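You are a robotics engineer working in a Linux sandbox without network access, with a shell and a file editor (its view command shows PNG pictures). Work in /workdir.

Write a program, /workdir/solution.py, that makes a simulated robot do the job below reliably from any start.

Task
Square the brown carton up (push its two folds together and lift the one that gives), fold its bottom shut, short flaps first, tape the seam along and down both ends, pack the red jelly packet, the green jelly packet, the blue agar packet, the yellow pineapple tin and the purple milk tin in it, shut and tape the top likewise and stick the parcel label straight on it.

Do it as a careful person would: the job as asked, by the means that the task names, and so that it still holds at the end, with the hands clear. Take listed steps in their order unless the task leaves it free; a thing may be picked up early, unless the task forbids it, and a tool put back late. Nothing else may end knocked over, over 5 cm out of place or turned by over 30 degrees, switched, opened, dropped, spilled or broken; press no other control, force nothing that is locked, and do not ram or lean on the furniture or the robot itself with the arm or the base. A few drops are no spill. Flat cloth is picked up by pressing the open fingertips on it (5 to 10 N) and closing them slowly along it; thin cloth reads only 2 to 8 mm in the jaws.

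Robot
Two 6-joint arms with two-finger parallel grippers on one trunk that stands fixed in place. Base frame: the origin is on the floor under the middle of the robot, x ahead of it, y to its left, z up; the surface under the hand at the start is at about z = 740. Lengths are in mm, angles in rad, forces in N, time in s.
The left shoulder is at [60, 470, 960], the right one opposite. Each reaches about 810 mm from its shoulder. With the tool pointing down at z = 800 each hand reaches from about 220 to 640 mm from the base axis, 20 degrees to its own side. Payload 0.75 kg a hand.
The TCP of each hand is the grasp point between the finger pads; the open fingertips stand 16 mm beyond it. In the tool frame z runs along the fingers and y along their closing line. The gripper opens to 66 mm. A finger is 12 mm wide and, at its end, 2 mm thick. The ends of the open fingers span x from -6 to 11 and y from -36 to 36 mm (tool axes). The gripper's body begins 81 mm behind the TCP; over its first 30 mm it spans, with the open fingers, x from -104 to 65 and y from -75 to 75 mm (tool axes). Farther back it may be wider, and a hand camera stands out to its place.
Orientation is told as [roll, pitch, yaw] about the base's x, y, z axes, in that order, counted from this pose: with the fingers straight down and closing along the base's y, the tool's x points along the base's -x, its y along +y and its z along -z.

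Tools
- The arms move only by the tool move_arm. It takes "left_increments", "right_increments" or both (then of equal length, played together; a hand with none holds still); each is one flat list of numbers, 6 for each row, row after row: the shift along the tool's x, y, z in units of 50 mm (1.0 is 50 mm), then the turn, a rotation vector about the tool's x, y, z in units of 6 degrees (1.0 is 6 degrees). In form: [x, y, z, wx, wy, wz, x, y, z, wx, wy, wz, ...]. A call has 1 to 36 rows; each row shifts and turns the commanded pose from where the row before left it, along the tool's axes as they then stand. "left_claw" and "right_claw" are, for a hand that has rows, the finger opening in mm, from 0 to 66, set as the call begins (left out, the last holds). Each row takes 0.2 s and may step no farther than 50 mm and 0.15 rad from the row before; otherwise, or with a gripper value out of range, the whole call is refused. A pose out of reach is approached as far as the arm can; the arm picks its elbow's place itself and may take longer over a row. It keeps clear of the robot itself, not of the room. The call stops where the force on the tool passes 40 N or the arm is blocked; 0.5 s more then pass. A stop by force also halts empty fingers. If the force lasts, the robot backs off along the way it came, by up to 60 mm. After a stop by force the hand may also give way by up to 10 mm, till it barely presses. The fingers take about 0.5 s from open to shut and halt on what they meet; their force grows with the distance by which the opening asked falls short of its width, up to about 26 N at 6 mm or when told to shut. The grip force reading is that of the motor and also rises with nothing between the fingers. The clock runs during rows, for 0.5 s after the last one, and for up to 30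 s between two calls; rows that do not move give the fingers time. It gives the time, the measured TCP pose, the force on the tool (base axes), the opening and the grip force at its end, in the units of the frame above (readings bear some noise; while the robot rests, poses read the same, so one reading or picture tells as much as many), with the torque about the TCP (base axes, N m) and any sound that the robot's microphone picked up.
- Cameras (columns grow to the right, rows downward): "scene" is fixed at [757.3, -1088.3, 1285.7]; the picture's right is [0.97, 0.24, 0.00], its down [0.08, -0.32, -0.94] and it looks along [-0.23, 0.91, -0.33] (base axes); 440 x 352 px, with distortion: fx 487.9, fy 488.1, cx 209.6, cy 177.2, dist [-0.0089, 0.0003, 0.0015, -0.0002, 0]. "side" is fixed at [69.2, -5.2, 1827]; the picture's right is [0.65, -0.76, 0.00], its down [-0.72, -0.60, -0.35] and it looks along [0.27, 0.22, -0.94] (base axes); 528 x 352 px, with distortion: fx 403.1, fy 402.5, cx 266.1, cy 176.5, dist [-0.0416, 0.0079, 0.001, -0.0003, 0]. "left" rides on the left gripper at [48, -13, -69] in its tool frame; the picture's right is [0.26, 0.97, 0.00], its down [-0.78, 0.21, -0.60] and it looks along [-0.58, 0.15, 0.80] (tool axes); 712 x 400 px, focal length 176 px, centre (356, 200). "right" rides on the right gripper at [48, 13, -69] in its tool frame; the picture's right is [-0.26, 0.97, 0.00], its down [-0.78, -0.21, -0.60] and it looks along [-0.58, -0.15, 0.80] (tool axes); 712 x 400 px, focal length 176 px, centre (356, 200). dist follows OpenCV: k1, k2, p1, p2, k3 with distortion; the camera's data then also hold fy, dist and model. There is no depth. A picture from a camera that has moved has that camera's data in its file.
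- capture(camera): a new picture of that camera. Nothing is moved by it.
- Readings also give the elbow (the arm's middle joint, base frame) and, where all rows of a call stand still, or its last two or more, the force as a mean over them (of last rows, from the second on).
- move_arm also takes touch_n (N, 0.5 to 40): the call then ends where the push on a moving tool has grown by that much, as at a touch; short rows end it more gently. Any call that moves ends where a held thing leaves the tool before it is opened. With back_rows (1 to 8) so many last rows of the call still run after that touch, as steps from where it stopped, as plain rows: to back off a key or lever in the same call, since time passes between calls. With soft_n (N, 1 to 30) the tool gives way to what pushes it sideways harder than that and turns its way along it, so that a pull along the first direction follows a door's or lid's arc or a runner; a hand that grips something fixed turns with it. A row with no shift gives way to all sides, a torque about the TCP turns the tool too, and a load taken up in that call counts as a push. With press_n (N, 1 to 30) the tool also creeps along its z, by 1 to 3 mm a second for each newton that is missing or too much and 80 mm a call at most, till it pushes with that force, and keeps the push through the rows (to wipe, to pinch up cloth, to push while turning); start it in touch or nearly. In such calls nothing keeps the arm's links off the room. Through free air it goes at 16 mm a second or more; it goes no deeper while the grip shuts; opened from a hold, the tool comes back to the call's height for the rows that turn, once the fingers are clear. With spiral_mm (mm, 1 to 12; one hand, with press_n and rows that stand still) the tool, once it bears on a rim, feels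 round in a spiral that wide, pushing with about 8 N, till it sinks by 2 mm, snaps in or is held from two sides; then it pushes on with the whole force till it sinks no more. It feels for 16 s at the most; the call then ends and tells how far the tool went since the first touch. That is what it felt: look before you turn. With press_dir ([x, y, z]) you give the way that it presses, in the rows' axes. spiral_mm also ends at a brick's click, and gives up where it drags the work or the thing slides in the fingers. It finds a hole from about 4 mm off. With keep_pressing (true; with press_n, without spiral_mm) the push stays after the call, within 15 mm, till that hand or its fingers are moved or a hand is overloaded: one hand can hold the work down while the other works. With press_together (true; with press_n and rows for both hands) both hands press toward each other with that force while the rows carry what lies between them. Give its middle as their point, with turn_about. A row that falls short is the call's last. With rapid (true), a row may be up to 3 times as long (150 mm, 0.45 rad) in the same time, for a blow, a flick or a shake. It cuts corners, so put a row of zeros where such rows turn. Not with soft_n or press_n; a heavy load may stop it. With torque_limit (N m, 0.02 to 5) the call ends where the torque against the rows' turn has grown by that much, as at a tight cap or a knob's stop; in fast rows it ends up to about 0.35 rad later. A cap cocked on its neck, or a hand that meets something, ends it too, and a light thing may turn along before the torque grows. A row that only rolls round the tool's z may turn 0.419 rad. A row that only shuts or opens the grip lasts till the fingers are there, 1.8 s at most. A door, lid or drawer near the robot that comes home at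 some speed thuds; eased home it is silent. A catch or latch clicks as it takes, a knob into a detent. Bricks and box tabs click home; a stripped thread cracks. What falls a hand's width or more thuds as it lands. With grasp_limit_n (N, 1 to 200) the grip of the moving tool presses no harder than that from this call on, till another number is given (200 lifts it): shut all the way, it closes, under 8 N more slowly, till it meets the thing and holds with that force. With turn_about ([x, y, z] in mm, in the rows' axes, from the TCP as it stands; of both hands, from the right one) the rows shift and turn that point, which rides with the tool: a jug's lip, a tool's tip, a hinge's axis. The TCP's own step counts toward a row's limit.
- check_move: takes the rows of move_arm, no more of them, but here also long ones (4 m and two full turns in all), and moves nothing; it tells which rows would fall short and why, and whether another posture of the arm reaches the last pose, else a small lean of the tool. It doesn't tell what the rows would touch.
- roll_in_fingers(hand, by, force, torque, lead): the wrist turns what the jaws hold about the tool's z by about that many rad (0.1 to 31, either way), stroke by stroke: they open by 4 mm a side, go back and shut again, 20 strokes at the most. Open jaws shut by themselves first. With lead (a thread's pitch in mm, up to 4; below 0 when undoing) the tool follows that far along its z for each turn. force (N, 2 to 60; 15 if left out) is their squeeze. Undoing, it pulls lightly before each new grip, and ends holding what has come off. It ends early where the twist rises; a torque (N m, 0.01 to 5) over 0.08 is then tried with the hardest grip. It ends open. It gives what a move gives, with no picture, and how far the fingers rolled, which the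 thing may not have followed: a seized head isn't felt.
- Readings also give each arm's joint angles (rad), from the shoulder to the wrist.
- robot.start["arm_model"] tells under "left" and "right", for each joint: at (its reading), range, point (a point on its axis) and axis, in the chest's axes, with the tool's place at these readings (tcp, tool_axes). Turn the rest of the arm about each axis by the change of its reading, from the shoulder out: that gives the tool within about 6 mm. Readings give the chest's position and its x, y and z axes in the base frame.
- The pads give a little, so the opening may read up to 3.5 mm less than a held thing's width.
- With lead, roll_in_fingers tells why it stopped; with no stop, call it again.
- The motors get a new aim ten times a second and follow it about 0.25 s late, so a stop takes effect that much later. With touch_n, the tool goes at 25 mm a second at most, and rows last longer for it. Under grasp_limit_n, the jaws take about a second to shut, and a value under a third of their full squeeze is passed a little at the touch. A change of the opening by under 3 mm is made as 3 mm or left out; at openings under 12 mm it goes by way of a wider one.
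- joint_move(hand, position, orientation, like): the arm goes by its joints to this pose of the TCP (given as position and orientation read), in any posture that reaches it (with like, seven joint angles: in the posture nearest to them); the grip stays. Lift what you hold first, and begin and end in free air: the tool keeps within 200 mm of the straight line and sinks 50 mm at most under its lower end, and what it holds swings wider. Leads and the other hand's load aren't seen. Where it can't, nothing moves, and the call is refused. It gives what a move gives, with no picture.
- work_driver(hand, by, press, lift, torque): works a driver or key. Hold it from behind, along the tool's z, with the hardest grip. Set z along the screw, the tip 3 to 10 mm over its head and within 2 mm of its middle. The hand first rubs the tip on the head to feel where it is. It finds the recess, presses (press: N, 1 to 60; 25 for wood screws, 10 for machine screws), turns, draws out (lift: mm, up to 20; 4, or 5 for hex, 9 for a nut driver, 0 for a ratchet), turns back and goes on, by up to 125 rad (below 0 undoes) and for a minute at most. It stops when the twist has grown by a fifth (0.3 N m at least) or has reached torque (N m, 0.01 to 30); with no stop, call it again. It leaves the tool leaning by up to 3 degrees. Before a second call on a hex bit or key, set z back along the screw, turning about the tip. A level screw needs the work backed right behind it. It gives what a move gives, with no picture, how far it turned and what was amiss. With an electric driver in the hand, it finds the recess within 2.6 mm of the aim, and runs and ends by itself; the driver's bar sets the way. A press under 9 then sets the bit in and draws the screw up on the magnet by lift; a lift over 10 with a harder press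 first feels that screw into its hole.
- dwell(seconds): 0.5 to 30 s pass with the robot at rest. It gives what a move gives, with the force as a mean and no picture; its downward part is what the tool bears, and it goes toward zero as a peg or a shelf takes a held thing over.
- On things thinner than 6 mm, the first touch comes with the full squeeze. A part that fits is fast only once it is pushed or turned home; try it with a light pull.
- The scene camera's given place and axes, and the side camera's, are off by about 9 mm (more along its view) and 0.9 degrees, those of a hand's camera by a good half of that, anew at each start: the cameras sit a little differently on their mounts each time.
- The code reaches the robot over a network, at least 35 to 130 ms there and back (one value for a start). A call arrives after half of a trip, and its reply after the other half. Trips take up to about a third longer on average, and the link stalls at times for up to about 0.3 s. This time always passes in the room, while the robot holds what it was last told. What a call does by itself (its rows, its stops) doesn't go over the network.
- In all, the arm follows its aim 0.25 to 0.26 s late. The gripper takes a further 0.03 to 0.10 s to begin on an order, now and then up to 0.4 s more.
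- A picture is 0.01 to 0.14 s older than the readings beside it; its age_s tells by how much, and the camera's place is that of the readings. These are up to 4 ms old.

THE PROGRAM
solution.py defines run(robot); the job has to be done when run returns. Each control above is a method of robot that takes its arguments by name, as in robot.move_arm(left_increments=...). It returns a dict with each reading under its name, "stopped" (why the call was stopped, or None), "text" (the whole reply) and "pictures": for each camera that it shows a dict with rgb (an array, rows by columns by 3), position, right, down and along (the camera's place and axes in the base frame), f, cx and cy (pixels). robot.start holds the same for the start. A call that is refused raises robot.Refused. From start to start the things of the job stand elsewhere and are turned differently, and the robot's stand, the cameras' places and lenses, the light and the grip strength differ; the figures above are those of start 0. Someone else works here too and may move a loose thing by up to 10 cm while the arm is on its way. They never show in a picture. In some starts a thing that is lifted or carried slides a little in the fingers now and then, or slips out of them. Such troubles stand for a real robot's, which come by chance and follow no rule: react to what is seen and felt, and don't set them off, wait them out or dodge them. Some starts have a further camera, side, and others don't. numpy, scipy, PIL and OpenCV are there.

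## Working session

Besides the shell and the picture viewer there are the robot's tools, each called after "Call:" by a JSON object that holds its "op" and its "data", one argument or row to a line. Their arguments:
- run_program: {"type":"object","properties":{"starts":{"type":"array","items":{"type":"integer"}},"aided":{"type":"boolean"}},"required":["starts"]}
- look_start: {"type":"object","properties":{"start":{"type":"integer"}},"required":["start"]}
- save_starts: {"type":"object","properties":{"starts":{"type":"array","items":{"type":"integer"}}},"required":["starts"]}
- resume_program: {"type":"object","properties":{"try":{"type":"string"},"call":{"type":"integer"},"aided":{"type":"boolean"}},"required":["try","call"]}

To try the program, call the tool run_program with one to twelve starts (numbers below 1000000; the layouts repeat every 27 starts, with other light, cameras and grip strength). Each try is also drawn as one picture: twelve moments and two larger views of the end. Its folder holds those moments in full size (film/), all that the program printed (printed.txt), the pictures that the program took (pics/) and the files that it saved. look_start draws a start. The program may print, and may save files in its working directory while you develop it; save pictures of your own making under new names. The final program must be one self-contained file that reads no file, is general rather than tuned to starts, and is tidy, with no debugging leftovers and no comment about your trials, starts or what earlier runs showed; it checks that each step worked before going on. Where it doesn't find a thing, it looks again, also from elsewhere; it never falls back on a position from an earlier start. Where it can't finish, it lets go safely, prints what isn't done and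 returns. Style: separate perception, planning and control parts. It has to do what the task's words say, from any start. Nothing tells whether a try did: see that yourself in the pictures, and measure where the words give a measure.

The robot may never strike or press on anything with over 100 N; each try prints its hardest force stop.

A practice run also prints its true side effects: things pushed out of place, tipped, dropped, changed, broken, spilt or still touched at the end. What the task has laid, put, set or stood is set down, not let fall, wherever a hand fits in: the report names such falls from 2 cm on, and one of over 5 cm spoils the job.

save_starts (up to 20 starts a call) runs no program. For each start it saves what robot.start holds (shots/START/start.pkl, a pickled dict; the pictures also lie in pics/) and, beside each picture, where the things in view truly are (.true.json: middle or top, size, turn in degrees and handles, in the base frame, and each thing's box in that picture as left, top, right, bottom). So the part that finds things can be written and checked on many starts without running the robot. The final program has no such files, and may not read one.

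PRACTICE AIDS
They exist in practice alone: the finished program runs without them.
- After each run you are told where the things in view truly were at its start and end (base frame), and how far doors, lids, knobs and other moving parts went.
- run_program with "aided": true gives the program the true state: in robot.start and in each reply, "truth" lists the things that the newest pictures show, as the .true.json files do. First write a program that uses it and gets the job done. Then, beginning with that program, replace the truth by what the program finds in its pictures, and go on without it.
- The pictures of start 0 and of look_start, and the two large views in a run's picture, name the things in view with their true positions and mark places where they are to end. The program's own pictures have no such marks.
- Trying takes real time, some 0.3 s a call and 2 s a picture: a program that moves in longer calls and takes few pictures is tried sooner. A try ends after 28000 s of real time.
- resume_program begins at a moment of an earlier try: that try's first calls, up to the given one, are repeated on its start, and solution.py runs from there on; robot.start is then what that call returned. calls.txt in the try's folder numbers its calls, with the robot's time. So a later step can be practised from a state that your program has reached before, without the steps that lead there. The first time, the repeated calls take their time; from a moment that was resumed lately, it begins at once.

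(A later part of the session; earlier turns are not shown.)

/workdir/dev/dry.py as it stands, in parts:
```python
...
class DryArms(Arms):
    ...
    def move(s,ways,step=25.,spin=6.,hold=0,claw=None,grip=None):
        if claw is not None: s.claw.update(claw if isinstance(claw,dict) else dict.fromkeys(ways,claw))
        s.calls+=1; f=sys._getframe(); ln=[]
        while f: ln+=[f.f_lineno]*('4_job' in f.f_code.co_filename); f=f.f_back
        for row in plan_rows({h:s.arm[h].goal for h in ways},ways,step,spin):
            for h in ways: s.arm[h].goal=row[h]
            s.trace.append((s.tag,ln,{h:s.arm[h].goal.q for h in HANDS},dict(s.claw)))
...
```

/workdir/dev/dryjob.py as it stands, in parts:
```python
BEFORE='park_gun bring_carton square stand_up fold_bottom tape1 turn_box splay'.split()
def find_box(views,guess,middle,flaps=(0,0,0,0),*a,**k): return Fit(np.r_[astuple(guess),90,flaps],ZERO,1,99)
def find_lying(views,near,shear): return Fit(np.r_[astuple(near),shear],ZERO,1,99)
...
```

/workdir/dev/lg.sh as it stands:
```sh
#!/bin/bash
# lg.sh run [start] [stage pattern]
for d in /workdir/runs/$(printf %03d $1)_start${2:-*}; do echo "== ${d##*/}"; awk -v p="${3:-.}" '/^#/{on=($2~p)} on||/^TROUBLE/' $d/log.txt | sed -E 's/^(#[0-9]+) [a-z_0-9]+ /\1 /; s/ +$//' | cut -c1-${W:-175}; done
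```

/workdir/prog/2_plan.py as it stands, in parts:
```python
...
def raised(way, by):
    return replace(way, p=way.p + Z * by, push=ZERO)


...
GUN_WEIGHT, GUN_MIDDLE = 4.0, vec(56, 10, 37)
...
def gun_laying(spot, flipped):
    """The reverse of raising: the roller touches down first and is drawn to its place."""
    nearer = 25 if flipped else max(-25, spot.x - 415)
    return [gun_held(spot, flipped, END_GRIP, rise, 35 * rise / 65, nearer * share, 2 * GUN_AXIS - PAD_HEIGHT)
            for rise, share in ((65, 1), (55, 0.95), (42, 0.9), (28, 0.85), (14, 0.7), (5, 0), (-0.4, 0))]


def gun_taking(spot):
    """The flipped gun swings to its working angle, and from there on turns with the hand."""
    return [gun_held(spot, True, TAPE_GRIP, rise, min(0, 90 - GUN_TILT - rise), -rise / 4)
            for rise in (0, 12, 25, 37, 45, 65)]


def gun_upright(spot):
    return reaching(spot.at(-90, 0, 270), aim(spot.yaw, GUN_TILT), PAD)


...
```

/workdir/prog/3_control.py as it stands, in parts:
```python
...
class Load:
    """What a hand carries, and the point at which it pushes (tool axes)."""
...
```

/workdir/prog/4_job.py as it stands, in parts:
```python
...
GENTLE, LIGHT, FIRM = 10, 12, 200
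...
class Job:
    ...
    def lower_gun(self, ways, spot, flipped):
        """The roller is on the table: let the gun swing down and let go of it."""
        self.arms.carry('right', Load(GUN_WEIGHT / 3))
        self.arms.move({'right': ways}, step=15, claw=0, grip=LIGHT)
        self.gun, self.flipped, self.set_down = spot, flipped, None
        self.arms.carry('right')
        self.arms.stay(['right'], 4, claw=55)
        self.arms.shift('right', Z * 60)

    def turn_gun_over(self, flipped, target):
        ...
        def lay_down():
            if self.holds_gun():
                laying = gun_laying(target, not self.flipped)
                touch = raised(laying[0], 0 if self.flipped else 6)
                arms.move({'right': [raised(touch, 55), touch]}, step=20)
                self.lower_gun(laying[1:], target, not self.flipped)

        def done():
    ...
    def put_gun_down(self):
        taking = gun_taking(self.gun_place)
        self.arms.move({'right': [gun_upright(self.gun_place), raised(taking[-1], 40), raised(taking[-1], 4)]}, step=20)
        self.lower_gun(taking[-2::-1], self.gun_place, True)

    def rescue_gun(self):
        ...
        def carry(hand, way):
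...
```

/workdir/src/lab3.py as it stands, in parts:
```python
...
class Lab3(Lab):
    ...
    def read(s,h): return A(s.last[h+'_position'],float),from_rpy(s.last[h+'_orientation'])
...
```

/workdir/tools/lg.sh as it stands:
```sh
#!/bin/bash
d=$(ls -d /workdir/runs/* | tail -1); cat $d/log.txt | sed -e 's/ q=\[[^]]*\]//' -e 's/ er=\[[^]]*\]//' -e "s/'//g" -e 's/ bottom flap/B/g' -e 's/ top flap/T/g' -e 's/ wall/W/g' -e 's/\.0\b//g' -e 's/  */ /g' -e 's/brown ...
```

Call:
{"op": "resume_program", "data": {
  "try": "106_start184",
  "call": 319,
  "aided": true
}}

```text
start 184: the program ran to its end; ended at 829 s after 41 calls; force stops 0; side effects: pc gun is still touched; picture: runs/108_start184/film.png
truly, at the start (base frame, mm): brown carton middle [471.0, -35.0, 742.0], turned -89.0 degrees; red jelly packet middle [324.0, 194.0, 755.0], turned -108.0 degrees; brown carton inside top [431.0, -35.0, 818.0], turned -89.0 degrees; green jelly packet middle [403.0, 228.0, 755.0], turned -87.0 degrees; blue agar packet middle [424.0, 354.0, 752.0], turned -99.0 degrees; yellow pineapple tin middle [310.0, 335.0, 758.0], turned -73.0 degrees; purple milk tin middle [398.0, -493.0, 757.0], turned -91.0 degrees; parcel label middle [568.0, 245.0, 815.0], turned -77.0 degrees; brown carton back bottom flap middle [389.0, -186.0, 751.0], turned to 0.0 degrees (shut 90.0, open 0.0); brown carton front bottom flap middle [387.0, -36.0, 742.0], turned to 0.0 degrees (shut 90.0, open 0.0); brown carton left bottom flap middle [390.0, -6.0, 748.0], turned to 0.0 degrees (shut 90.0, open 0.0); brown carton back wall middle [473.0, -185.0, 751.0], turned to 178.0 degrees (shut 90.0, open 0.0); brown carton left wall middle [470.0, -5.0, 748.0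], turned to 2.0 degrees (shut 90.0, open 0.0); label feeder middle [594.0, 250.0, 777.0], turned -77.0 degrees; brown carton back top flap middle [557.0, -183.0, 751.0], turned to 0.0 degrees (shut 90.0, open 0.0); brown carton front top flap middle [554.0, -34.0, 742.0], turned to 0.0 degrees (shut 90.0, open 0.0)
truly, at the end (base frame, mm): brown carton middle [459.0, 56.0, 787.0], turned -48.0 degrees; red jelly packet middle [470.0, -17.0, 762.0], turned -46.0 degrees; green jelly packet middle [417.0, -67.0, 762.0], turned -48.0 degrees; purple milk tin middle [415.0, 20.0, 761.0], turned -70.0 degrees; parcel label middle [568.0, 245.0, 815.0], turned -77.0 degrees; brown carton left top flap middle [360.0, 54.0, 829.0], turned to 90.0 degrees (shut 90.0, open 0.0); red tape gun middle [394.0, -616.0, 893.0], turned -176.0 degrees; brown carton front top flap middle [431.0, 30.0, 833.0], turned to 90.3 degrees (shut 90.0, open 0.0); brown carton back top flap middle [378.0, -26.0, 833.0], turned to 90.3 degrees (shut 90.0, open 0.0); brown carton right top flap middle [450.0, -50.0, 829.0], turned to 90.0 degrees (shut 90.0, open 0.0); brown carton left wall middle [333.0, 81.0, 787.0], turned to 87.5 degrees (shut 90.0, open 0.0); brown carton back wall middle [350.0, -52.0, 787.0], turned to 92.5 degrees (shut 90.0, open 0.0); label feeder middle [594.0, 250.0, 777.0], turned -77.0 degrees; carton leaflet middle [777.0, -84.0, 873.0], turned -100.0 degrees
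truly, parts that move: brown carton back bottom flap turns from 90 (shut) to 0 (open) degrees: 0 at the start, 0 to 0 on the way, 0 at the end; brown carton front bottom flap turns from 90 (shut) to 0 (open) degrees: 0 at the start, 0 to 0 on the way, 0 at the end; brown carton left bottom flap turns from 90 (shut) to 0 (open) degrees: 0 at the start, 0 to 0 on the way, 0 at the end; brown carton back wall turns from 90 (shut) to 0 (open) degrees: 178 at the start, 92.5 to 178 on the way, 92.5 at the end; brown carton left wall turns from 90 (shut) to 0 (open) degrees: 2 at the start, 2 to 87.5 on the way, 87.5 at the end; brown carton back top flap turns from 90 (shut) to 0 (open) degrees: 0 at the start, 0 to 90.3 on the way, 90.3 at the end; brown carton front top flap turns from 90 (shut) to 0 (open) degrees: 0 at the start, 0 to 90.4 on the way, 90.3 at the end; brown carton left top flap turns from 90 (shut) to 0 (open) degrees: 88.8 at the start, 88.8 to 90 on the way, 90 at the end
TROUBLE tape2 Trouble('end')
```

```bash
cd /workdir && W=190 dev/lg.sh 108 | cut -c1-170 | tail -9 | grep -E "GUN|^#[0-9]+ r"
```

```text
#353 r [541 -154 970] e[0 2 4] F[13 1 -6] g22/31 rip
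#354 r [485 -239 1077] e[3 0 -1] F[10 2 -3] g22/30 snap
#356 r [413 -629 986] e[0 0 1] F[0 0 -1] g22/29
   GUN on centre [46.4 14.7 47. ] handle [-29.8   0.4  -8.6] [770.0, 1076.0] 115
#358 r [413 -630 957] e[1 -1 2] F[1 0 -1] g22/30
   GUN down centre [47.  14.6 47.4] handle [-29.3   0.2  -8.1] [740.0, 1046.0] 115
```

```bash
cd /workdir && python3 - <<'E'
def sub(f, a, b):
    s = open(f).read(); assert s.count(a) == 1, (f, a, s.count(a)); open(f, 'w').write(s.replace(a, b))
P, J = 'prog/2_plan.py', 'prog/4_job.py'
sub(J, '''        """The roller is on the table: let the gun swing down and let go of it."""
        self.arms.carry('right', Load(GUN_WEIGHT / 3))
        self.arms.move({'right': ways}, step=15, claw=0, grip=LIGHT)
''', '''        """Ease the roller onto the table, let the gun swing down and let go of it."""
        touch = raised(ways[0], 7 if flipped else 0)
        self.arms.move({'right': [raised(touch, 50), raised(touch, 18)]}, step=20)
        self.arms.move({'right': touch}, step=5)
        self.arms.carry('right', Load(GUN_WEIGHT / 3))
        self.arms.move({'right': ways[1:]}, step=15, claw=0, grip=LIGHT)
''')
sub(J, '''                laying = gun_laying(target, not self.flipped)
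                touch = raised(laying[0], 0 if self.flipped else 6)
                arms.move({'right': [raised(touch, 55), touch]}, step=20)
                self.lower_gun(laying[1:], target, not self.flipped)
''', '''                self.lower_gun(gun_laying(target, not self.flipped), target, not self.flipped)
''')
sub(J, '''        taking = gun_taking(self.gun_place)
        self.arms.move({'right': [gun_upright(self.gun_place), raised(taking[-1], 40), raised(taking[-1], 4)]}, step=20)
        self.lower_gun(taking[-2::-1], self.gun_place, True)
''', '''        self.arms.move({'right': gun_upright(self.gun_place)}, step=20)
        self.lower_gun(gun_taking(self.gun_place)[::-1], self.gun_place, True)
''')
E
sed -i 's/def find_box(views,guess,middle,flaps=(0,0,0,0),\*a,\*\*k): return Fit(np.r_\[astuple(guess),90,flaps\]/def find_box(views,guess,middle,looks,*a,**k): return Fit(np.r_[astuple(guess),90,looks[0]]/' dev/dryjob.py
python3 dev/dry.py "park_gun square stand_up fold_bottom tape1 turn_box fill fold_top tape2 return_gun stick_label"; WATCH="tin packet" dev/go.sh stick_label ""
```

```text
('park_gun', 'r reach') 7 layout 13 line [180]
('square', 'l feeder') 14 layout 25 line [272, 38, 281]
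('square', 'r purple') 11 layout 14 line [228, 243, 269, 38, 281]
('square', 'r platform') 4 layout 15 line [203, 38, 214, 266, 38, 281]
('stand_up', 'l reach') 4 layout 0 line [300, 38, 306]
('stand_up', 'l platform') -2 layout 6 line [298, 38, 306]
('stand_up', 'r reach') 4 layout 0 line [300, 38, 306]
('stand_up', 'r platform') -2 layout 7 line [298, 38, 306]
('fill', 'hands') 4 layout 0 line [498, 38, 505, 561]
('fill', 'l reach') 9 layout 10 line [540, 535, 38, 557, 563]
('fill', 'l feeder') 0 layout 9 line [526, 38, 557, 563]
('fill', 'l platform') 10 layout 4 line [526, 38, 557, 563]
('fill', 'r reach') 13 layout 0 line [540, 535, 38, 557, 563]
('fold_top', 'hands') 12 layout 0 line [576, 38, 584]
('stick_label', 'l platform') 0 layout 0 line [607, 38, 620]
calls 313 rows 2552
2428 solution.py
```

Call:
{"op": "run_program", "data": {
  "starts": [220,212,200,201,202,203,204,205,206,207,208,209],
  "aided": true
}}

```text
start 220: the program ran to its end; ended at 865 s after 361 calls; force stops 0; side effects: none; picture: runs/109_start220/film.png
truly, at the start (base frame, mm): brown carton middle [482.0, -19.0, 742.0], turned -80.0 degrees; red jelly packet middle [306.0, 181.0, 755.0], turned -79.0 degrees; brown carton inside top [443.0, -26.0, 818.0], turned -80.0 degrees; green jelly packet middle [397.0, 225.0, 755.0], turned -103.0 degrees; blue agar packet middle [428.0, 332.0, 752.0], turned -68.0 degrees; yellow pineapple tin middle [312.0, 337.0, 758.0], turned -91.0 degrees; purple milk tin middle [370.0, -501.0, 757.0], turned -76.0 degrees; parcel label middle [577.0, 294.0, 815.0], turned -110.0 degrees; brown carton front bottom flap middle [399.0, -33.0, 742.0], turned to 0.0 degrees (shut 90.0, open 0.0); brown carton back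 bottom flap middle [424.0, -181.0, 751.0], turned to 0.0 degrees (shut 90.0, open 0.0); brown carton left bottom flap middle [398.0, -3.0, 748.0], turned to 0.0 degrees (shut 90.0, open 0.0); label feeder middle [602.0, 286.0, 777.0], turned -110.0 degrees; brown carton right bottom flap middle [433.0, -210.0, 744.0], turned to -0.0 degrees (shut 90.0, open 0.0); brown carton back wall middle [507.0, -167.0, 751.0], turned to 178.0 degrees (shut 90.0, open 0.0); brown carton left wall middle [477.0, 11.0, 748.0], turned to 2.0 degrees (shut 90.0, open 0.0); brown carton left top flap middle [556.0, 24.0, 748.0], turned to 0.0 degrees (shut 90.0, open 0.0)
truly, at the end (base frame, mm): brown carton middle [455.0, 57.0, 787.0], turned -52.0 degrees; red jelly packet middle [463.0, -14.0, 762.0], turned -53.0 degrees; brown carton inside top [394.0, 10.0, 748.0], turned -52.0 degrees; green jelly packet middle [409.0, -60.0, 762.0], turned -54.0 degrees; blue agar packet middle [335.0, 39.0, 759.0], turned -53.0 degrees; yellow pineapple tin middle [387.0, 84.0, 765.0], turned -62.0 degrees; purple milk tin middle [406.0, 24.0, 760.0], turned -68.0 degrees; parcel label middle [371.0, -11.0, 835.0], turned -143.0 degrees; red tape gun middle [443.0, -371.0, 769.0], turned 10.0 degrees; label feeder middle [602.0, 286.0, 777.0], turned -110.0 degrees; brown carton left top flap middle [355.0, 62.0, 829.0], turned to 90.0 degrees (shut 90.0, open 0.0); brown carton right top flap middle [437.0, -48.0, 829.0], turned to 90.0 degrees (shut 90.0, open 0.0); brown carton left wall middle [331.0, 91.0, 787.0], turned to 87.4 degrees (shut 90.0, open 0.0); brown carton right wall middle [462.0, -77.0, 787.0], turned to 87.4 degrees (shut 90.0, open 0.0); brown carton front top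 flap middle [425.0, 33.0, 833.0], turned to 90.3 degrees (shut 90.0, open 0.0); brown carton back top flap middle [368.0, -19.0, 833.0], turned to 90.3 degrees (shut 90.0, open 0.0)
truly, parts that move: brown carton front bottom flap turns from 90 (shut) to 0 (open) degrees: 0 at the start, -1.4 to 90.4 on the way, 90.1 at the end; brown carton back bottom flap turns from 90 (shut) to 0 (open) degrees: 0 at the start, -1.5 to 90.4 on the way, 90 at the end; brown carton left bottom flap turns from 90 (shut) to 0 (open) degrees: 0 at the start, -2.1 to 172 on the way, 89.7 at the end; brown carton right bottom flap turns from 90 (shut) to 0 (open) degrees: -0 at the start, -1.3 to 172 on the way, 89.7 at the end; brown carton back wall turns from 90 (shut) to 0 (open) degrees: 178 at the start, 45 to 178 on the way, 92.6 at the end; brown carton left wall turns from 90 (shut) to 0 (open) degrees: 2 at the start, 2 to 135 on the way, 87.4 at the end; brown carton left top flap turns from 90 (shut) to 0 (open) degrees: 0 at the start, -74.7 to 117.1 on the way, 90 at the end; brown carton right top flap turns from 90 (shut) to 0 (open) degrees: -0 at the start, -79.5 to 116.4 on the way, 90 at the end
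survey 36; park_gun 52; square 78; stand_up 94; fold_bottom 110; tape1 152; turn_box 174; fill 253; fold_top 277; tape2 319; return_gun 336; stick_label 361;

start 212: the program ran to its end; ended at 869 s after 358 calls; force stops 0; side effects: none; picture: runs/109_start212/film.png
truly, at the start (base frame, mm): brown carton middle [428.0, 70.0, 742.0], turned -86.0 degrees; red jelly packet middle [303.0, 331.0, 755.0], turned -79.0 degrees; brown carton inside top [388.0, 67.0, 818.0], turned -86.0 degrees; green jelly packet middle [401.0, 318.0, 755.0], turned -86.0 degrees; blue agar packet middle [438.0, 423.0, 752.0], turned -76.0 degrees; yellow pineapple tin middle [339.0, 431.0, 758.0], turned -76.0 degrees; purple milk tin middle [405.0, -395.0, 757.0], turned -80.0 degrees; parcel label middle [567.0, 344.0, 815.0], turned -89.0 degrees; label feeder middle [593.0, 345.0, 777.0], turned -89.0 degrees; brown carton left wall middle [425.0, 100.0, 748.0], turned to 2.0 degrees (shut 90.0, open 0.0); brown carton left top flap middle [505.0, 105.0, 748.0], turned to 0.0 degrees (shut 90.0, open 0.0); brown carton left bottom flap middle [346.0, 94.0, 748.0], turned to 0.0 degrees (shut 90.0, open 0.0); red tape gun middle [471.0, -269.0, 769.0], turned 7.0 degrees; brown carton front top flap middle [511.0, 75.0, 742.0], turned to 0.0 degrees (shut 90.0, open 0.0); brown carton front bottom flap middle [344.0, 64.0, 742.0], turned to 0.0 degrees (shut 90.0, open 0.0)
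truly, at the end (base frame, mm): brown carton middle [465.0, 67.0, 787.0], turned -52.0 degrees; red jelly packet middle [471.0, -6.0, 762.0], turned -51.0 degrees; brown carton inside top [405.0, 19.0, 748.0], turned -52.0 degrees; green jelly packet middle [412.0, -52.0, 762.0], turned -53.0 degrees; blue agar packet middle [344.0, 48.0, 759.0], turned -52.0 degrees; yellow pineapple tin middle [393.0, 91.0, 765.0], turned -49.0 degrees; purple milk tin middle [422.0, 37.0, 760.0], turned -67.0 degrees; parcel label middle [383.0, 0.0, 835.0], turned -142.0 degrees; red tape gun middle [453.0, -273.0, 769.0], turned 5.0 degrees; label feeder middle [593.0, 345.0, 777.0], turned -89.0 degrees; brown carton left top flap middle [365.0, 72.0, 829.0], turned to 90.0 degrees (shut 90.0, open 0.0); brown carton left wall middle [341.0, 101.0, 787.0], turned to 87.4 degrees (shut 90.0, open 0.0); brown carton front top flap middle [435.0, 43.0, 833.0], turned to 90.3 degrees (shut 90.0, open 0.0); brown carton right top flap middle [448.0, -38.0, 829.0], turned to 90.0 degrees (shut 90.0, open 0.0); brown carton right wall middle [472.0, -67.0, 787.0], turned to 87.4 degrees (shut 90.0, open 0.0); brown carton back top flap middle [378.0, -10.0, 833.0], turned to 90.3 degrees (shut 90.0, open 0.0)
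truly, parts that move: brown carton left wall turns from 90 (shut) to 0 (open) degrees: 2 at the start, 2 to 135 on the way, 87.4 at the end; brown carton left top flap turns from 90 (shut) to 0 (open) degrees: 0 at the start, -75.9 to 115.7 on the way, 90 at the end; brown carton left bottom flap turns from 90 (shut) to 0 (open) degrees: 0 at the start, -1.7 to 172 on the way, 89.7 at the end; brown carton front top flap turns from 90 (shut) to 0 (open) degrees: 0 at the start, -71.6 to 90.5 on the way, 90.3 at the end; brown carton front bottom flap turns from 90 (shut) to 0 (open) degrees: 0 at the start, -1.4 to 90.6 on the way, 90.1 at the end; brown carton right wall turns from 90 (shut) to 0 (open) degrees: 2 at the start, 2 to 90.2 on the way, 87.4 at the end; brown carton back wall turns from 90 (shut) to 0 (open) degrees: 178 at the start, 45 to 178 on the way, 92.6 at the end; brown carton back bottom flap turns from 90 (shut) to 0 (open) degrees: 0 at the start, -1.5 to 90.6 on the way, 90 at the end
survey 36; park_gun 52; square 78; stand_up 94; fold_bottom 110; tape1 152; turn_box 174; fill 253; fold_top 272; tape2 314; return_gun 333; stick_label 358;

start 200: the program ran to its end; ended at 905 s after 384 calls; force stops 0; side effects: none; picture: runs/109_start200/film.png
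truly, at the start (base frame, mm): brown carton middle [468.0, 183.0, 742.0], turned -89.0 degrees; red jelly packet middle [332.0, 435.0, 755.0], turned -93.0 degrees; brown carton inside top [428.0, 182.0, 818.0], turned -89.0 degrees; green jelly packet middle [410.0, 397.0, 755.0], turned -83.0 degrees; blue agar packet middle [422.0, 554.0, 752.0], turned -107.0 degrees; yellow pineapple tin middle [318.0, 554.0, 758.0], turned -92.0 degrees; purple milk tin middle [383.0, -297.0, 757.0], turned -110.0 degrees; parcel label middle [529.0, 473.0, 815.0], turned -103.0 degrees; brown carton back bottom flap middle [386.0, 32.0, 751.0], turned to 0.0 degrees (shut 90.0, open 0.0); label feeder middle [554.0, 467.0, 777.0], turned -103.0 degrees; brown carton back wall middle [470.0, 33.0, 751.0], turned to 178.0 degrees (shut 90.0, open 0.0); brown carton front bottom flap middle [384.0, 182.0, 742.0], turned to 0.0 degrees (shut 90.0, open 0.0); brown carton left bottom flap middle [387.0, 212.0, 748.0], turned to 0.0 degrees (shut 90.0, open 0.0); red tape gun middle [460.0, -165.0, 769.0], turned 10.0 degrees; brown carton left wall middle [467.0, 213.0, 748.0], turned to 2.0 degrees (shut 90.0, open 0.0); brown carton back top flap middle [554.0, 34.0, 751.0], turned to 0.0 degrees (shut 90.0, open 0.0)
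truly, at the end (base frame, mm): brown carton middle [455.0, 57.0, 787.0], turned -52.0 degrees; red jelly packet middle [459.0, -15.0, 762.0], turned -52.0 degrees; green jelly packet middle [401.0, -61.0, 762.0], turned -53.0 degrees; blue agar packet middle [332.0, 37.0, 759.0], turned -54.0 degrees; yellow pineapple tin middle [383.0, 86.0, 765.0], turned -65.0 degrees; purple milk tin middle [413.0, 28.0, 760.0], turned -93.0 degrees; parcel label middle [373.0, -10.0, 835.0], turned -142.0 degrees; label feeder middle [554.0, 467.0, 777.0], turned -103.0 degrees; red tape gun middle [447.0, -182.0, 769.0], turned 10.0 degrees; brown carton left top flap middle [355.0, 63.0, 829.0], turned to 90.0 degrees (shut 90.0, open 0.0); brown carton left wall middle [330.0, 92.0, 787.0], turned to 87.4 degrees (shut 90.0, open 0.0); brown carton right top flap middle [437.0, -47.0, 829.0], turned to 90.0 degrees (shut 90.0, open 0.0); brown carton right wall middle [462.0, -77.0, 787.0], turned to 87.4 degrees (shut 90.0, open 0.0); brown carton front top flap middle [425.0, 34.0, 833.0], turned to 90.3 degrees (shut 90.0, open 0.0); brown carton back top flap middle [368.0, -19.0, 833.0], turned to 90.3 degrees (shut 90.0, open 0.0); brown carton back wall middle [338.0, -42.0, 787.0], turned to 92.6 degrees (shut 90.0, open 0.0)
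truly, parts that move: brown carton back bottom flap turns from 90 (shut) to 0 (open) degrees: 0 at the start, 0 to 90.6 on the way, 90 at the end; brown carton back wall turns from 90 (shut) to 0 (open) degrees: 178 at the start, 45 to 178 on the way, 92.6 at the end; brown carton front bottom flap turns from 90 (shut) to 0 (open) degrees: 0 at the start, 0 to 90.6 on the way, 90.1 at the end; brown carton left bottom flap turns from 90 (shut) to 0 (open) degrees: 0 at the start, -0.6 to 172 on the way, 89.7 at the end; brown carton left wall turns from 90 (shut) to 0 (open) degrees: 2 at the start, 2 to 135 on the way, 87.4 at the end; brown carton back top flap turns from 90 (shut) to 0 (open) degrees: 0 at the start, -78.9 to 90.3 on the way, 90.3 at the end; brown carton left top flap turns from 90 (shut) to 0 (open) degrees: 0 at the start, -76 to 116 on the way, 90 at the end; brown carton front top flap turns from 90 (shut) to 0 (open) degrees: 0 at the start, -70.7 to 90.5 on the way, 90.3 at the end
survey 36; park_gun 52; square 79; stand_up 95; fold_bottom 111; tape1 175; turn_box 197; fill 276; fold_top 300; tape2 342; return_gun 359; stick_label 384;

start 201: the program ran to its end; ended at 883 s after 362 calls; force stops 0; side effects: none; picture: runs/109_start201/film.png
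truly, at the start (base frame, mm): brown carton middle [483.0, 33.0, 742.0], turned -91.0 degrees; red jelly packet middle [393.0, 280.0, 755.0], turned -98.0 degrees; brown carton inside top [443.0, 34.0, 818.0], turned -91.0 degrees; green jelly packet middle [465.0, 260.0, 755.0], turned -90.0 degrees; blue agar packet middle [460.0, 371.0, 752.0], turned -89.0 degrees; yellow pineapple tin middle [370.0, 400.0, 758.0], turned -107.0 degrees; purple milk tin middle [435.0, -427.0, 757.0], turned -86.0 degrees; parcel label middle [596.0, 315.0, 815.0], turned -115.0 degrees; brown carton back bottom flap middle [397.0, -116.0, 751.0], turned to 0.0 degrees (shut 90.0, open 0.0); brown carton right bottom flap middle [401.0, -146.0, 744.0], turned to -0.0 degrees (shut 90.0, open 0.0); brown carton front bottom flap middle [399.0, 34.0, 742.0], turned to 0.0 degrees (shut 90.0, open 0.0); brown carton left bottom flap middle [403.0, 64.0, 748.0], turned to 0.0 degrees (shut 90.0, open 0.0); brown carton back wall middle [481.0, -117.0, 751.0], turned to 178.0 degrees (shut 90.0, open 0.0); label feeder middle [620.0, 304.0, 777.0], turned -115.0 degrees; brown carton right wall middle [481.0, -147.0, 744.0], turned to 2.0 degrees (shut 90.0, open 0.0); brown carton left wall middle [483.0, 64.0, 748.0], turned to 2.0 degrees (shut 90.0, open 0.0)
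truly, at the end (base frame, mm): brown carton middle [468.0, 46.0, 787.0], turned -53.0 degrees; red jelly packet middle [474.0, -28.0, 762.0], turned -53.0 degrees; green jelly packet middle [416.0, -78.0, 762.0], turned -53.0 degrees; blue agar packet middle [347.0, 26.0, 759.0], turned -52.0 degrees; yellow pineapple tin middle [400.0, 73.0, 765.0], turned -81.0 degrees; purple milk tin middle [422.0, 16.0, 762.0], turned -100.0 degrees; parcel label middle [386.0, -22.0, 835.0], turned -143.0 degrees; red tape gun middle [495.0, -321.0, 769.0], turned 10.0 degrees; label feeder middle [620.0, 304.0, 777.0], turned -115.0 degrees; brown carton left top flap middle [368.0, 52.0, 829.0], turned to 90.0 degrees (shut 90.0, open 0.0); brown carton right top flap middle [449.0, -59.0, 829.0], turned to 90.0 degrees (shut 90.0, open 0.0); brown carton left wall middle [344.0, 82.0, 787.0], turned to 87.4 degrees (shut 90.0, open 0.0); brown carton right wall middle [473.0, -88.0, 787.0], turned to 87.4 degrees (shut 90.0, open 0.0); brown carton front top flap middle [437.0, 23.0, 833.0], turned to 90.3 degrees (shut 90.0, open 0.0); brown carton back top flap middle [380.0, -29.0, 833.0], turned to 90.3 degrees (shut 90.0, open 0.0); brown carton back wall middle [349.0, -52.0, 787.0], turned to 92.6 degrees (shut 90.0, open 0.0)
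truly, parts that move: brown carton back bottom flap turns from 90 (shut) to 0 (open) degrees: 0 at the start, -1.5 to 90.6 on the way, 90 at the end; brown carton right bottom flap turns from 90 (shut) to 0 (open) degrees: -0 at the start, -1.1 to 172 on the way, 89.7 at the end; brown carton front bottom flap turns from 90 (shut) to 0 (open) degrees: 0 at the start, -0.7 to 90.5 on the way, 90.1 at the end; brown carton left bottom flap turns from 90 (shut) to 0 (open) degrees: 0 at the start, -0.8 to 172 on the way, 89.7 at the end; brown carton back wall turns from 90 (shut) to 0 (open) degrees: 178 at the start, 45 to 178 on the way, 92.6 at the end; brown carton right wall turns from 90 (shut) to 0 (open) degrees: 2 at the start, 2 to 135 on the way, 87.4 at the end; brown carton left wall turns from 90 (shut) to 0 (open) degrees: 2 at the start, 2 to 135 on the way, 87.4 at the end; brown carton back top flap turns from 90 (shut) to 0 (open) degrees: 0 at the start, -78.7 to 90.3 on the way, 90.3 at the end
survey 36; park_gun 52; square 77; stand_up 93; fold_bottom 109; tape1 151; turn_box 173; fill 254; fold_top 278; tape2 320; return_gun 337; stick_label 362;

start 202: the program ran to its end; ended at 850 s after 357 calls; force stops 0; side effects: none; picture: runs/109_start202/film.png
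truly, at the start (base frame, mm): brown carton middle [436.0, 137.0, 742.0], turned -117.0 degrees; red jelly packet middle [330.0, 400.0, 755.0], turned -103.0 degrees; brown carton inside top [401.0, 155.0, 818.0], turned -117.0 degrees; green jelly packet middle [414.0, 395.0, 755.0], turned -94.0 degrees; blue agar packet middle [437.0, 513.0, 752.0], turned -77.0 degrees; yellow pineapple tin middle [344.0, 551.0, 758.0], turned -109.0 degrees; purple milk tin middle [360.0, -288.0, 757.0], turned -69.0 degrees; parcel label middle [538.0, 421.0, 815.0], turned -88.0 degrees; brown carton back bottom flap middle [294.0, 41.0, 751.0], turned to 0.0 degrees (shut 90.0, open 0.0); brown carton right bottom flap middle [284.0, 12.0, 744.0], turned to -0.0 degrees (shut 90.0, open 0.0); brown carton back wall middle [369.0, 3.0, 751.0], turned to 178.0 degrees (shut 90.0, open 0.0); brown carton back top flap middle [444.0, -35.0, 751.0], turned to 0.0 degrees (shut 90.0, open 0.0); brown carton front bottom flap middle [361.0, 175.0, 742.0], turned to 0.0 degrees (shut 90.0, open 0.0); brown carton left bottom flap middle [378.0, 200.0, 748.0], turned to 0.0 degrees (shut 90.0, open 0.0); brown carton left wall middle [450.0, 164.0, 748.0], turned to 2.0 degrees (shut 90.0, open 0.0); red tape gun middle [457.0, -167.0, 769.0], turned 7.0 degrees
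truly, at the end (base frame, mm): brown carton middle [453.0, 70.0, 787.0], turned -52.0 degrees; red jelly packet middle [464.0, -2.0, 762.0], turned -51.0 degrees; green jelly packet middle [404.0, -52.0, 762.0], turned -54.0 degrees; blue agar packet middle [328.0, 51.0, 759.0], turned -52.0 degrees; yellow pineapple tin middle [382.0, 97.0, 765.0], turned -83.0 degrees; purple milk tin middle [411.0, 38.0, 760.0], turned -91.0 degrees; parcel label middle [373.0, 5.0, 835.0], turned -141.0 degrees; label feeder middle [564.0, 422.0, 777.0], turned -88.0 degrees; red tape gun middle [441.0, -184.0, 769.0], turned 7.0 degrees; brown carton left top flap middle [354.0, 74.0, 829.0], turned to 90.0 degrees (shut 90.0, open 0.0); brown carton left wall middle [329.0, 103.0, 787.0], turned to 87.4 degrees (shut 90.0, open 0.0); brown carton front top flap middle [423.0, 46.0, 833.0], turned to 90.3 degrees (shut 90.0, open 0.0); brown carton right top flap middle [436.0, -35.0, 829.0], turned to 90.0 degrees (shut 90.0, open 0.0); brown carton right wall middle [461.0, -65.0, 787.0], turned to 87.4 degrees (shut 90.0, open 0.0); brown carton back top flap middle [367.0, -7.0, 833.0], turned to 90.3 degrees (shut 90.0, open 0.0); brown carton left bottom flap middle [354.0, 74.0, 745.0], turned to 89.7 degrees (shut 90.0, open 0.0)
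truly, parts that move: brown carton back bottom flap turns from 90 (shut) to 0 (open) degrees: 0 at the start, -1.5 to 90.6 on the way, 90 at the end; brown carton right bottom flap turns from 90 (shut) to 0 (open) degrees: -0 at the start, -1.9 to 172 on the way, 89.7 at the end; brown carton back wall turns from 90 (shut) to 0 (open) degrees: 178 at the start, 45 to 178 on the way, 92.6 at the end; brown carton back top flap turns from 90 (shut) to 0 (open) degrees: 0 at the start, -80.6 to 90.3 on the way, 90.3 at the end; brown carton front bottom flap turns from 90 (shut) to 0 (open) degrees: 0 at the start, -1.4 to 90.5 on the way, 90.1 at the end; brown carton left bottom flap turns from 90 (shut) to 0 (open) degrees: 0 at the start, -1.8 to 172 on the way, 89.7 at the end; brown carton left wall turns from 90 (shut) to 0 (open) degrees: 2 at the start, 2 to 135 on the way, 87.4 at the end; brown carton left top flap turns from 90 (shut) to 0 (open) degrees: 0 at the start, -73.4 to 114.3 on the way, 90 at the end
survey 36; park_gun 52; square 79; stand_up 95; fold_bottom 111; tape1 153; turn_box 175; fill 254; fold_top 273; tape2 315; return_gun 332; stick_label 357;

start 203: the program ran to its end; ended at 875 s after 361 calls; force stops 0; side effects: none; picture: runs/109_start203/film.png
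truly, at the start (base frame, mm): brown carton middle [503.0, 132.0, 742.0], turned -97.0 degrees; red jelly packet middle [356.0, 375.0, 755.0], turned -89.0 degrees; brown carton inside top [464.0, 136.0, 818.0], turned -97.0 degrees; green jelly packet middle [440.0, 334.0, 755.0], turned -95.0 degrees; blue agar packet middle [464.0, 470.0, 752.0], turned -95.0 degrees; yellow pineapple tin middle [394.0, 461.0, 758.0], turned -103.0 degrees; purple milk tin middle [453.0, -332.0, 757.0], turned -107.0 degrees; parcel label middle [626.0, 399.0, 815.0], turned -99.0 degrees; brown carton left bottom flap middle [427.0, 171.0, 748.0], turned to 0.0 degrees (shut 90.0, open 0.0); label feeder middle [652.0, 395.0, 777.0], turned -99.0 degrees; brown carton front bottom flap middle [420.0, 141.0, 742.0], turned to 0.0 degrees (shut 90.0, open 0.0); brown carton left wall middle [507.0, 162.0, 748.0], turned to 2.0 degrees (shut 90.0, open 0.0); red tape gun middle [510.0, -215.0, 769.0], turned 10.0 degrees
truly, at the end (base frame, mm): brown carton middle [445.0, 52.0, 787.0], turned -53.0 degrees; red jelly packet middle [451.0, -19.0, 762.0], turned -53.0 degrees; brown carton inside top [384.0, 6.0, 748.0], turned -53.0 degrees; green jelly packet middle [394.0, -65.0, 762.0], turned -53.0 degrees; blue agar packet middle [324.0, 39.0, 759.0], turned -53.0 degrees; yellow pineapple tin middle [377.0, 81.0, 765.0], turned -74.0 degrees; purple milk tin middle [398.0, 22.0, 760.0], turned -95.0 degrees; parcel label middle [362.0, -12.0, 835.0], turned -143.0 degrees; red tape gun middle [495.0, -221.0, 769.0], turned 10.0 degrees; label feeder middle [652.0, 395.0, 777.0], turned -99.0 degrees; brown carton right top flap middle [426.0, -52.0, 829.0], turned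 to 90.0 degrees (shut 90.0, open 0.0); brown carton left top flap middle [345.0, 59.0, 829.0], turned to 90.0 degrees (shut 90.0, open 0.0); brown carton right wall middle [451.0, -82.0, 787.0], turned to 87.5 degrees (shut 90.0, open 0.0); brown carton left wall middle [320.0, 88.0, 787.0], turned to 87.5 degrees (shut 90.0, open 0.0); brown carton front top flap middle [414.0, 29.0, 833.0], turned to 90.3 degrees (shut 90.0, open 0.0); brown carton back top flap middle [357.0, -23.0, 833.0], turned to 90.3 degrees (shut 90.0, open 0.0)
truly, parts that move: brown carton left bottom flap turns from 90 (shut) to 0 (open) degrees: 0 at the start, -1.2 to 172 on the way, 89.7 at the end; brown carton front bottom flap turns from 90 (shut) to 0 (open) degrees: 0 at the start, -0.9 to 90.4 on the way, 90.1 at the end; brown carton left wall turns from 90 (shut) to 0 (open) degrees: 2 at the start, 2 to 135 on the way, 87.5 at the end; brown carton left top flap turns from 90 (shut) to 0 (open) degrees: 0 at the start, -72.6 to 116.4 on the way, 90 at the end; brown carton front top flap turns from 90 (shut) to 0 (open) degrees: 0 at the start, -73.5 to 90.5 on the way, 90.3 at the end; brown carton back bottom flap turns from 90 (shut) to 0 (open) degrees: 0 at the start, -1 to 90.5 on the way, 90 at the end; brown carton right wall turns from 90 (shut) to 0 (open) degrees: 2 at the start, 2 to 89.6 on the way, 87.5 at the end; brown carton right bottom flap turns from 90 (shut) to 0 (open) degrees: -0 at the start, -2.9 to 172 on the way, 89.7 at the end
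survey 36; park_gun 52; square 78; stand_up 94; fold_bottom 110; tape1 152; turn_box 174; fill 253; fold_top 277; tape2 319; return_gun 336; stick_label 361;

start 204: the program ran to its end; ended at 890 s after 357 calls; force stops 0; side effects: none; picture: runs/109_start204/film.png
truly, at the start (base frame, mm): red jelly packet middle [324.0, 436.0, 755.0], turned -102.0 degrees; brown carton inside top [412.0, 205.0, 818.0], turned -124.0 degrees; green jelly packet middle [408.0, 388.0, 755.0], turned -86.0 degrees; blue agar packet middle [427.0, 555.0, 752.0], turned -81.0 degrees; yellow pineapple tin middle [338.0, 532.0, 758.0], turned -67.0 degrees; purple milk tin middle [359.0, -303.0, 757.0], turned -93.0 degrees; parcel label middle [524.0, 481.0, 815.0], turned -108.0 degrees; brown carton right bottom flap middle [278.0, 79.0, 744.0], turned to -0.0 degrees (shut 90.0, open 0.0); brown carton right wall middle [343.0, 34.0, 744.0], turned to 2.0 degrees (shut 90.0, open 0.0); brown carton back bottom flap middle [291.0, 106.0, 751.0], turned to 0.0 degrees (shut 90.0, open 0.0); brown carton back wall middle [361.0, 59.0, 751.0], turned to 178.0 degrees (shut 90.0, open 0.0); brown carton right top flap middle [410.0, -11.0, 744.0], turned to -0.0 degrees (shut 90.0, open 0.0); brown carton back top flap middle [430.0, 12.0, 751.0], turned to 0.0 degrees (shut 90.0, open 0.0); brown carton front bottom flap middle [376.0, 230.0, 742.0], turned to 0.0 degrees (shut 90.0, open 0.0); brown carton left bottom flap middle [396.0, 253.0, 748.0], turned to 0.0 degrees (shut 90.0, open 0.0); red tape gun middle [460.0, -165.0, 769.0], turned 10.0 degrees
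truly, at the end (base frame, mm): brown carton middle [461.0, 69.0, 787.0], turned -51.0 degrees; red jelly packet middle [467.0, -6.0, 762.0], turned -52.0 degrees; green jelly packet middle [409.0, -56.0, 762.0], turned -53.0 degrees; yellow pineapple tin middle [390.0, 99.0, 765.0], turned -43.0 degrees; purple milk tin middle [416.0, 37.0, 760.0], turned -85.0 degrees; parcel label middle [378.0, 0.0, 835.0], turned -140.0 degrees; label feeder middle [549.0, 473.0, 777.0], turned -108.0 degrees; red tape gun middle [444.0, -184.0, 769.0], turned 10.0 degrees; brown carton left top flap middle [362.0, 72.0, 829.0], turned to 90.0 degrees (shut 90.0, open 0.0); brown carton left wall middle [336.0, 100.0, 787.0], turned to 87.4 degrees (shut 90.0, open 0.0); brown carton front top flap middle [432.0, 45.0, 833.0], turned to 90.3 degrees (shut 90.0, open 0.0); brown carton right top flap middle [447.0, -36.0, 829.0], turned to 90.0 degrees (shut 90.0, open 0.0); brown carton right wall middle [472.0, -65.0, 787.0], turned to 87.4 degrees (shut 90.0, open 0.0); brown carton back top flap middle [376.0, -10.0, 833.0], turned to 90.3 degrees (shut 90.0, open 0.0); brown carton left bottom flap middle [362.0, 72.0, 745.0], turned to 89.7 degrees (shut 90.0, open 0.0)
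truly, parts that move: brown carton right bottom flap turns from 90 (shut) to 0 (open) degrees: -0 at the start, -0.8 to 172 on the way, 89.7 at the end; brown carton right wall turns from 90 (shut) to 0 (open) degrees: 2 at the start, 2 to 135 on the way, 87.4 at the end; brown carton back bottom flap turns from 90 (shut) to 0 (open) degrees: 0 at the start, -1.5 to 90.6 on the way, 90 at the end; brown carton back wall turns from 90 (shut) to 0 (open) degrees: 178 at the start, 45 to 178 on the way, 92.6 at the end; brown carton right top flap turns from 90 (shut) to 0 (open) degrees: -0 at the start, -75.7 to 112.2 on the way, 90 at the end; brown carton back top flap turns from 90 (shut) to 0 (open) degrees: 0 at the start, -79.1 to 90.3 on the way, 90.3 at the end; brown carton front bottom flap turns from 90 (shut) to 0 (open) degrees: 0 at the start, -1.4 to 90.5 on the way, 90.1 at the end; brown carton left bottom flap turns from 90 (shut) to 0 (open) degrees: 0 at the start, -1.2 to 172 on the way, 89.7 at the end
survey 36; park_gun 52; square 79; stand_up 95; fold_bottom 111; tape1 153; turn_box 175; fill 254; fold_top 273; tape2 315; return_gun 332; stick_label 357;

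start 205: the program ran to its end; ended at 865 s after 361 calls; force stops 0; side effects: none; picture: runs/109_start205/film.png
truly, at the start (base frame, mm): brown carton middle [457.0, 63.0, 742.0], turned -92.0 degrees; red jelly packet middle [325.0, 286.0, 755.0], turned -85.0 degrees; brown carton inside top [418.0, 64.0, 818.0], turned -92.0 degrees; green jelly packet middle [406.0, 284.0, 755.0], turned -99.0 degrees; blue agar packet middle [422.0, 434.0, 752.0], turned -120.0 degrees; yellow pineapple tin middle [304.0, 443.0, 758.0], turned -90.0 degrees; purple milk tin middle [347.0, -398.0, 757.0], turned -109.0 degrees; parcel label middle [538.0, 374.0, 815.0], turned -75.0 degrees; brown carton back bottom flap middle [369.0, -85.0, 751.0], turned to 0.0 degrees (shut 90.0, open 0.0); brown carton right bottom flap middle [372.0, -115.0, 744.0], turned to -0.0 degrees (shut 90.0, open 0.0); brown carton front bottom flap middle [373.0, 65.0, 742.0], turned to 0.0 degrees (shut 90.0, open 0.0); brown carton back wall middle [452.0, -87.0, 751.0], turned to 178.0 degrees (shut 90.0, open 0.0); brown carton left bottom flap middle [378.0, 95.0, 748.0], turned to 0.0 degrees (shut 90.0, open 0.0); label feeder middle [563.0, 381.0, 777.0], turned -75.0 degrees; brown carton left wall middle [458.0, 93.0, 748.0], turned to 2.0 degrees (shut 90.0, open 0.0); brown carton back top flap middle [536.0, -90.0, 751.0], turned to 0.0 degrees (shut 90.0, open 0.0)
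truly, at the end (base frame, mm): brown carton middle [442.0, 62.0, 787.0], turned -52.0 degrees; red jelly packet middle [450.0, -13.0, 762.0], turned -52.0 degrees; brown carton inside top [382.0, 14.0, 748.0], turned -52.0 degrees; green jelly packet middle [391.0, -56.0, 762.0], turned -52.0 degrees; blue agar packet middle [318.0, 43.0, 759.0], turned -51.0 degrees; yellow pineapple tin middle [374.0, 90.0, 765.0], turned -67.0 degrees; purple milk tin middle [395.0, 30.0, 762.0], turned -115.0 degrees; parcel label middle [361.0, -3.0, 835.0], turned -142.0 degrees; red tape gun middle [443.0, -267.0, 769.0], turned 9.0 degrees; label feeder middle [563.0, 381.0, 777.0], turned -75.0 degrees; brown carton left top flap middle [342.0, 67.0, 829.0], turned to 90.0 degrees (shut 90.0, open 0.0); brown carton right top flap middle [425.0, -43.0, 829.0], turned to 90.0 degrees (shut 90.0, open 0.0); brown carton left wall middle [318.0, 95.0, 787.0], turned to 87.4 degrees (shut 90.0, open 0.0); brown carton right wall middle [450.0, -72.0, 787.0], turned to 87.4 degrees (shut 90.0, open 0.0); brown carton front top flap middle [412.0, 38.0, 833.0], turned to 90.3 degrees (shut 90.0, open 0.0); brown carton back top flap middle [356.0, -15.0, 833.0], turned to 90.3 degrees (shut 90.0, open 0.0)
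truly, parts that move: brown carton back bottom flap turns from 90 (shut) to 0 (open) degrees: 0 at the start, -1.5 to 90.5 on the way, 90 at the end; brown carton right bottom flap turns from 90 (shut) to 0 (open) degrees: -0 at the start, -3 to 172 on the way, 89.7 at the end; brown carton front bottom flap turns from 90 (shut) to 0 (open) degrees: 0 at the start, -1.4 to 90.5 on the way, 90 at the end; brown carton back wall turns from 90 (shut) to 0 (open) degrees: 178 at the start, 45 to 178 on the way, 92.6 at the end; brown carton left bottom flap turns from 90 (shut) to 0 (open) degrees: 0 at the start, -1.6 to 172 on the way, 89.7 at the end; brown carton left wall turns from 90 (shut) to 0 (open) degrees: 2 at the start, 2 to 135 on the way, 87.4 at the end; brown carton back top flap turns from 90 (shut) to 0 (open) degrees: 0 at the start, -80 to 90.3 on the way, 90.3 at the end; brown carton left top flap turns from 90 (shut) to 0 (open) degrees: 0 at the start, -74.3 to 115.8 on the way, 90 at the end
survey 36; park_gun 52; square 78; stand_up 94; fold_bottom 110; tape1 152; turn_box 174; fill 253; fold_top 277; tape2 319; return_gun 336; stick_label 361;

start 206: the program ran to its end; ended at 890 s after 375 calls; force stops 0; side effects: none; picture: runs/109_start206/film.png
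truly, at the start (base frame, mm): brown carton middle [448.0, 168.0, 742.0], turned -100.0 degrees; red jelly packet middle [298.0, 417.0, 755.0], turned -104.0 degrees; brown carton inside top [409.0, 175.0, 818.0], turned -100.0 degrees; green jelly packet middle [393.0, 399.0, 755.0], turned -89.0 degrees; blue agar packet middle [416.0, 523.0, 752.0], turned -105.0 degrees; yellow pineapple tin middle [336.0, 528.0, 758.0], turned -67.0 degrees; purple milk tin middle [347.0, -293.0, 757.0], turned -88.0 degrees; parcel label middle [531.0, 457.0, 815.0], turned -76.0 degrees; brown carton back bottom flap middle [341.0, 35.0, 751.0], turned to 0.0 degrees (shut 90.0, open 0.0); brown carton back wall middle [423.0, 21.0, 751.0], turned to 178.0 degrees (shut 90.0, open 0.0); brown carton front bottom flap middle [366.0, 182.0, 742.0], turned to 0.0 degrees (shut 90.0, open 0.0); brown carton back top flap middle [506.0, 7.0, 751.0], turned to 0.0 degrees (shut 90.0, open 0.0); brown carton left bottom flap middle [375.0, 212.0, 748.0], turned to 0.0 degrees (shut 90.0, open 0.0); label feeder middle [556.0, 463.0, 777.0], turned -76.0 degrees; red tape gun middle [460.0, -165.0, 769.0], turned 10.0 degrees; brown carton left wall middle [453.0, 198.0, 748.0], turned to 2.0 degrees (shut 90.0, open 0.0)
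truly, at the end (base frame, mm): brown carton middle [464.0, 70.0, 787.0], turned -51.0 degrees; red jelly packet middle [470.0, -3.0, 762.0], turned -52.0 degrees; brown carton inside top [404.0, 22.0, 748.0], turned -51.0 degrees; green jelly packet middle [413.0, -51.0, 762.0], turned -52.0 degrees; blue agar packet middle [339.0, 50.0, 759.0], turned -53.0 degrees; yellow pineapple tin middle [388.0, 98.0, 765.0], turned -40.0 degrees; purple milk tin middle [419.0, 39.0, 760.0], turned -113.0 degrees; parcel label middle [386.0, 2.0, 835.0], turned -141.0 degrees; label feeder middle [556.0, 463.0, 777.0], turned -76.0 degrees; red tape gun middle [444.0, -182.0, 769.0], turned 10.0 degrees; brown carton left top flap middle [364.0, 74.0, 829.0], turned to 90.0 degrees (shut 90.0, open 0.0); brown carton left wall middle [339.0, 102.0, 787.0], turned to 87.5 degrees (shut 90.0, open 0.0); brown carton front top flap middle [434.0, 46.0, 833.0], turned to 90.3 degrees (shut 90.0, open 0.0); brown carton right top flap middle [448.0, -35.0, 829.0], turned to 90.0 degrees (shut 90.0, open 0.0); brown carton right wall middle [473.0, -64.0, 787.0], turned to 87.5 degrees (shut 90.0, open 0.0); brown carton back top flap middle [378.0, -7.0, 833.0], turned to 90.3 degrees (shut 90.0, open 0.0)
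truly, parts that move: brown carton back bottom flap turns from 90 (shut) to 0 (open) degrees: 0 at the start, 0 to 90.6 on the way, 90 at the end; brown carton back wall turns from 90 (shut) to 0 (open) degrees: 178 at the start, 45 to 178 on the way, 92.5 at the end; brown carton front bottom flap turns from 90 (shut) to 0 (open) degrees: 0 at the start, 0 to 90.5 on the way, 90.1 at the end; brown carton back top flap turns from 90 (shut) to 0 (open) degrees: 0 at the start, -79.8 to 90.3 on the way, 90.3 at the end; brown carton left bottom flap turns from 90 (shut) to 0 (open) degrees: 0 at the start, -0.5 to 172 on the way, 89.7 at the end; brown carton left wall turns from 90 (shut) to 0 (open) degrees: 2 at the start, 2 to 135 on the way, 87.5 at the end; brown carton left top flap turns from 90 (shut) to 0 (open) degrees: 0 at the start, -74.7 to 117.7 on the way, 90 at the end; brown carton front top flap turns from 90 (shut) to 0 (open) degrees: 0 at the start, -71.4 to 90.5 on the way, 90.3 at the end
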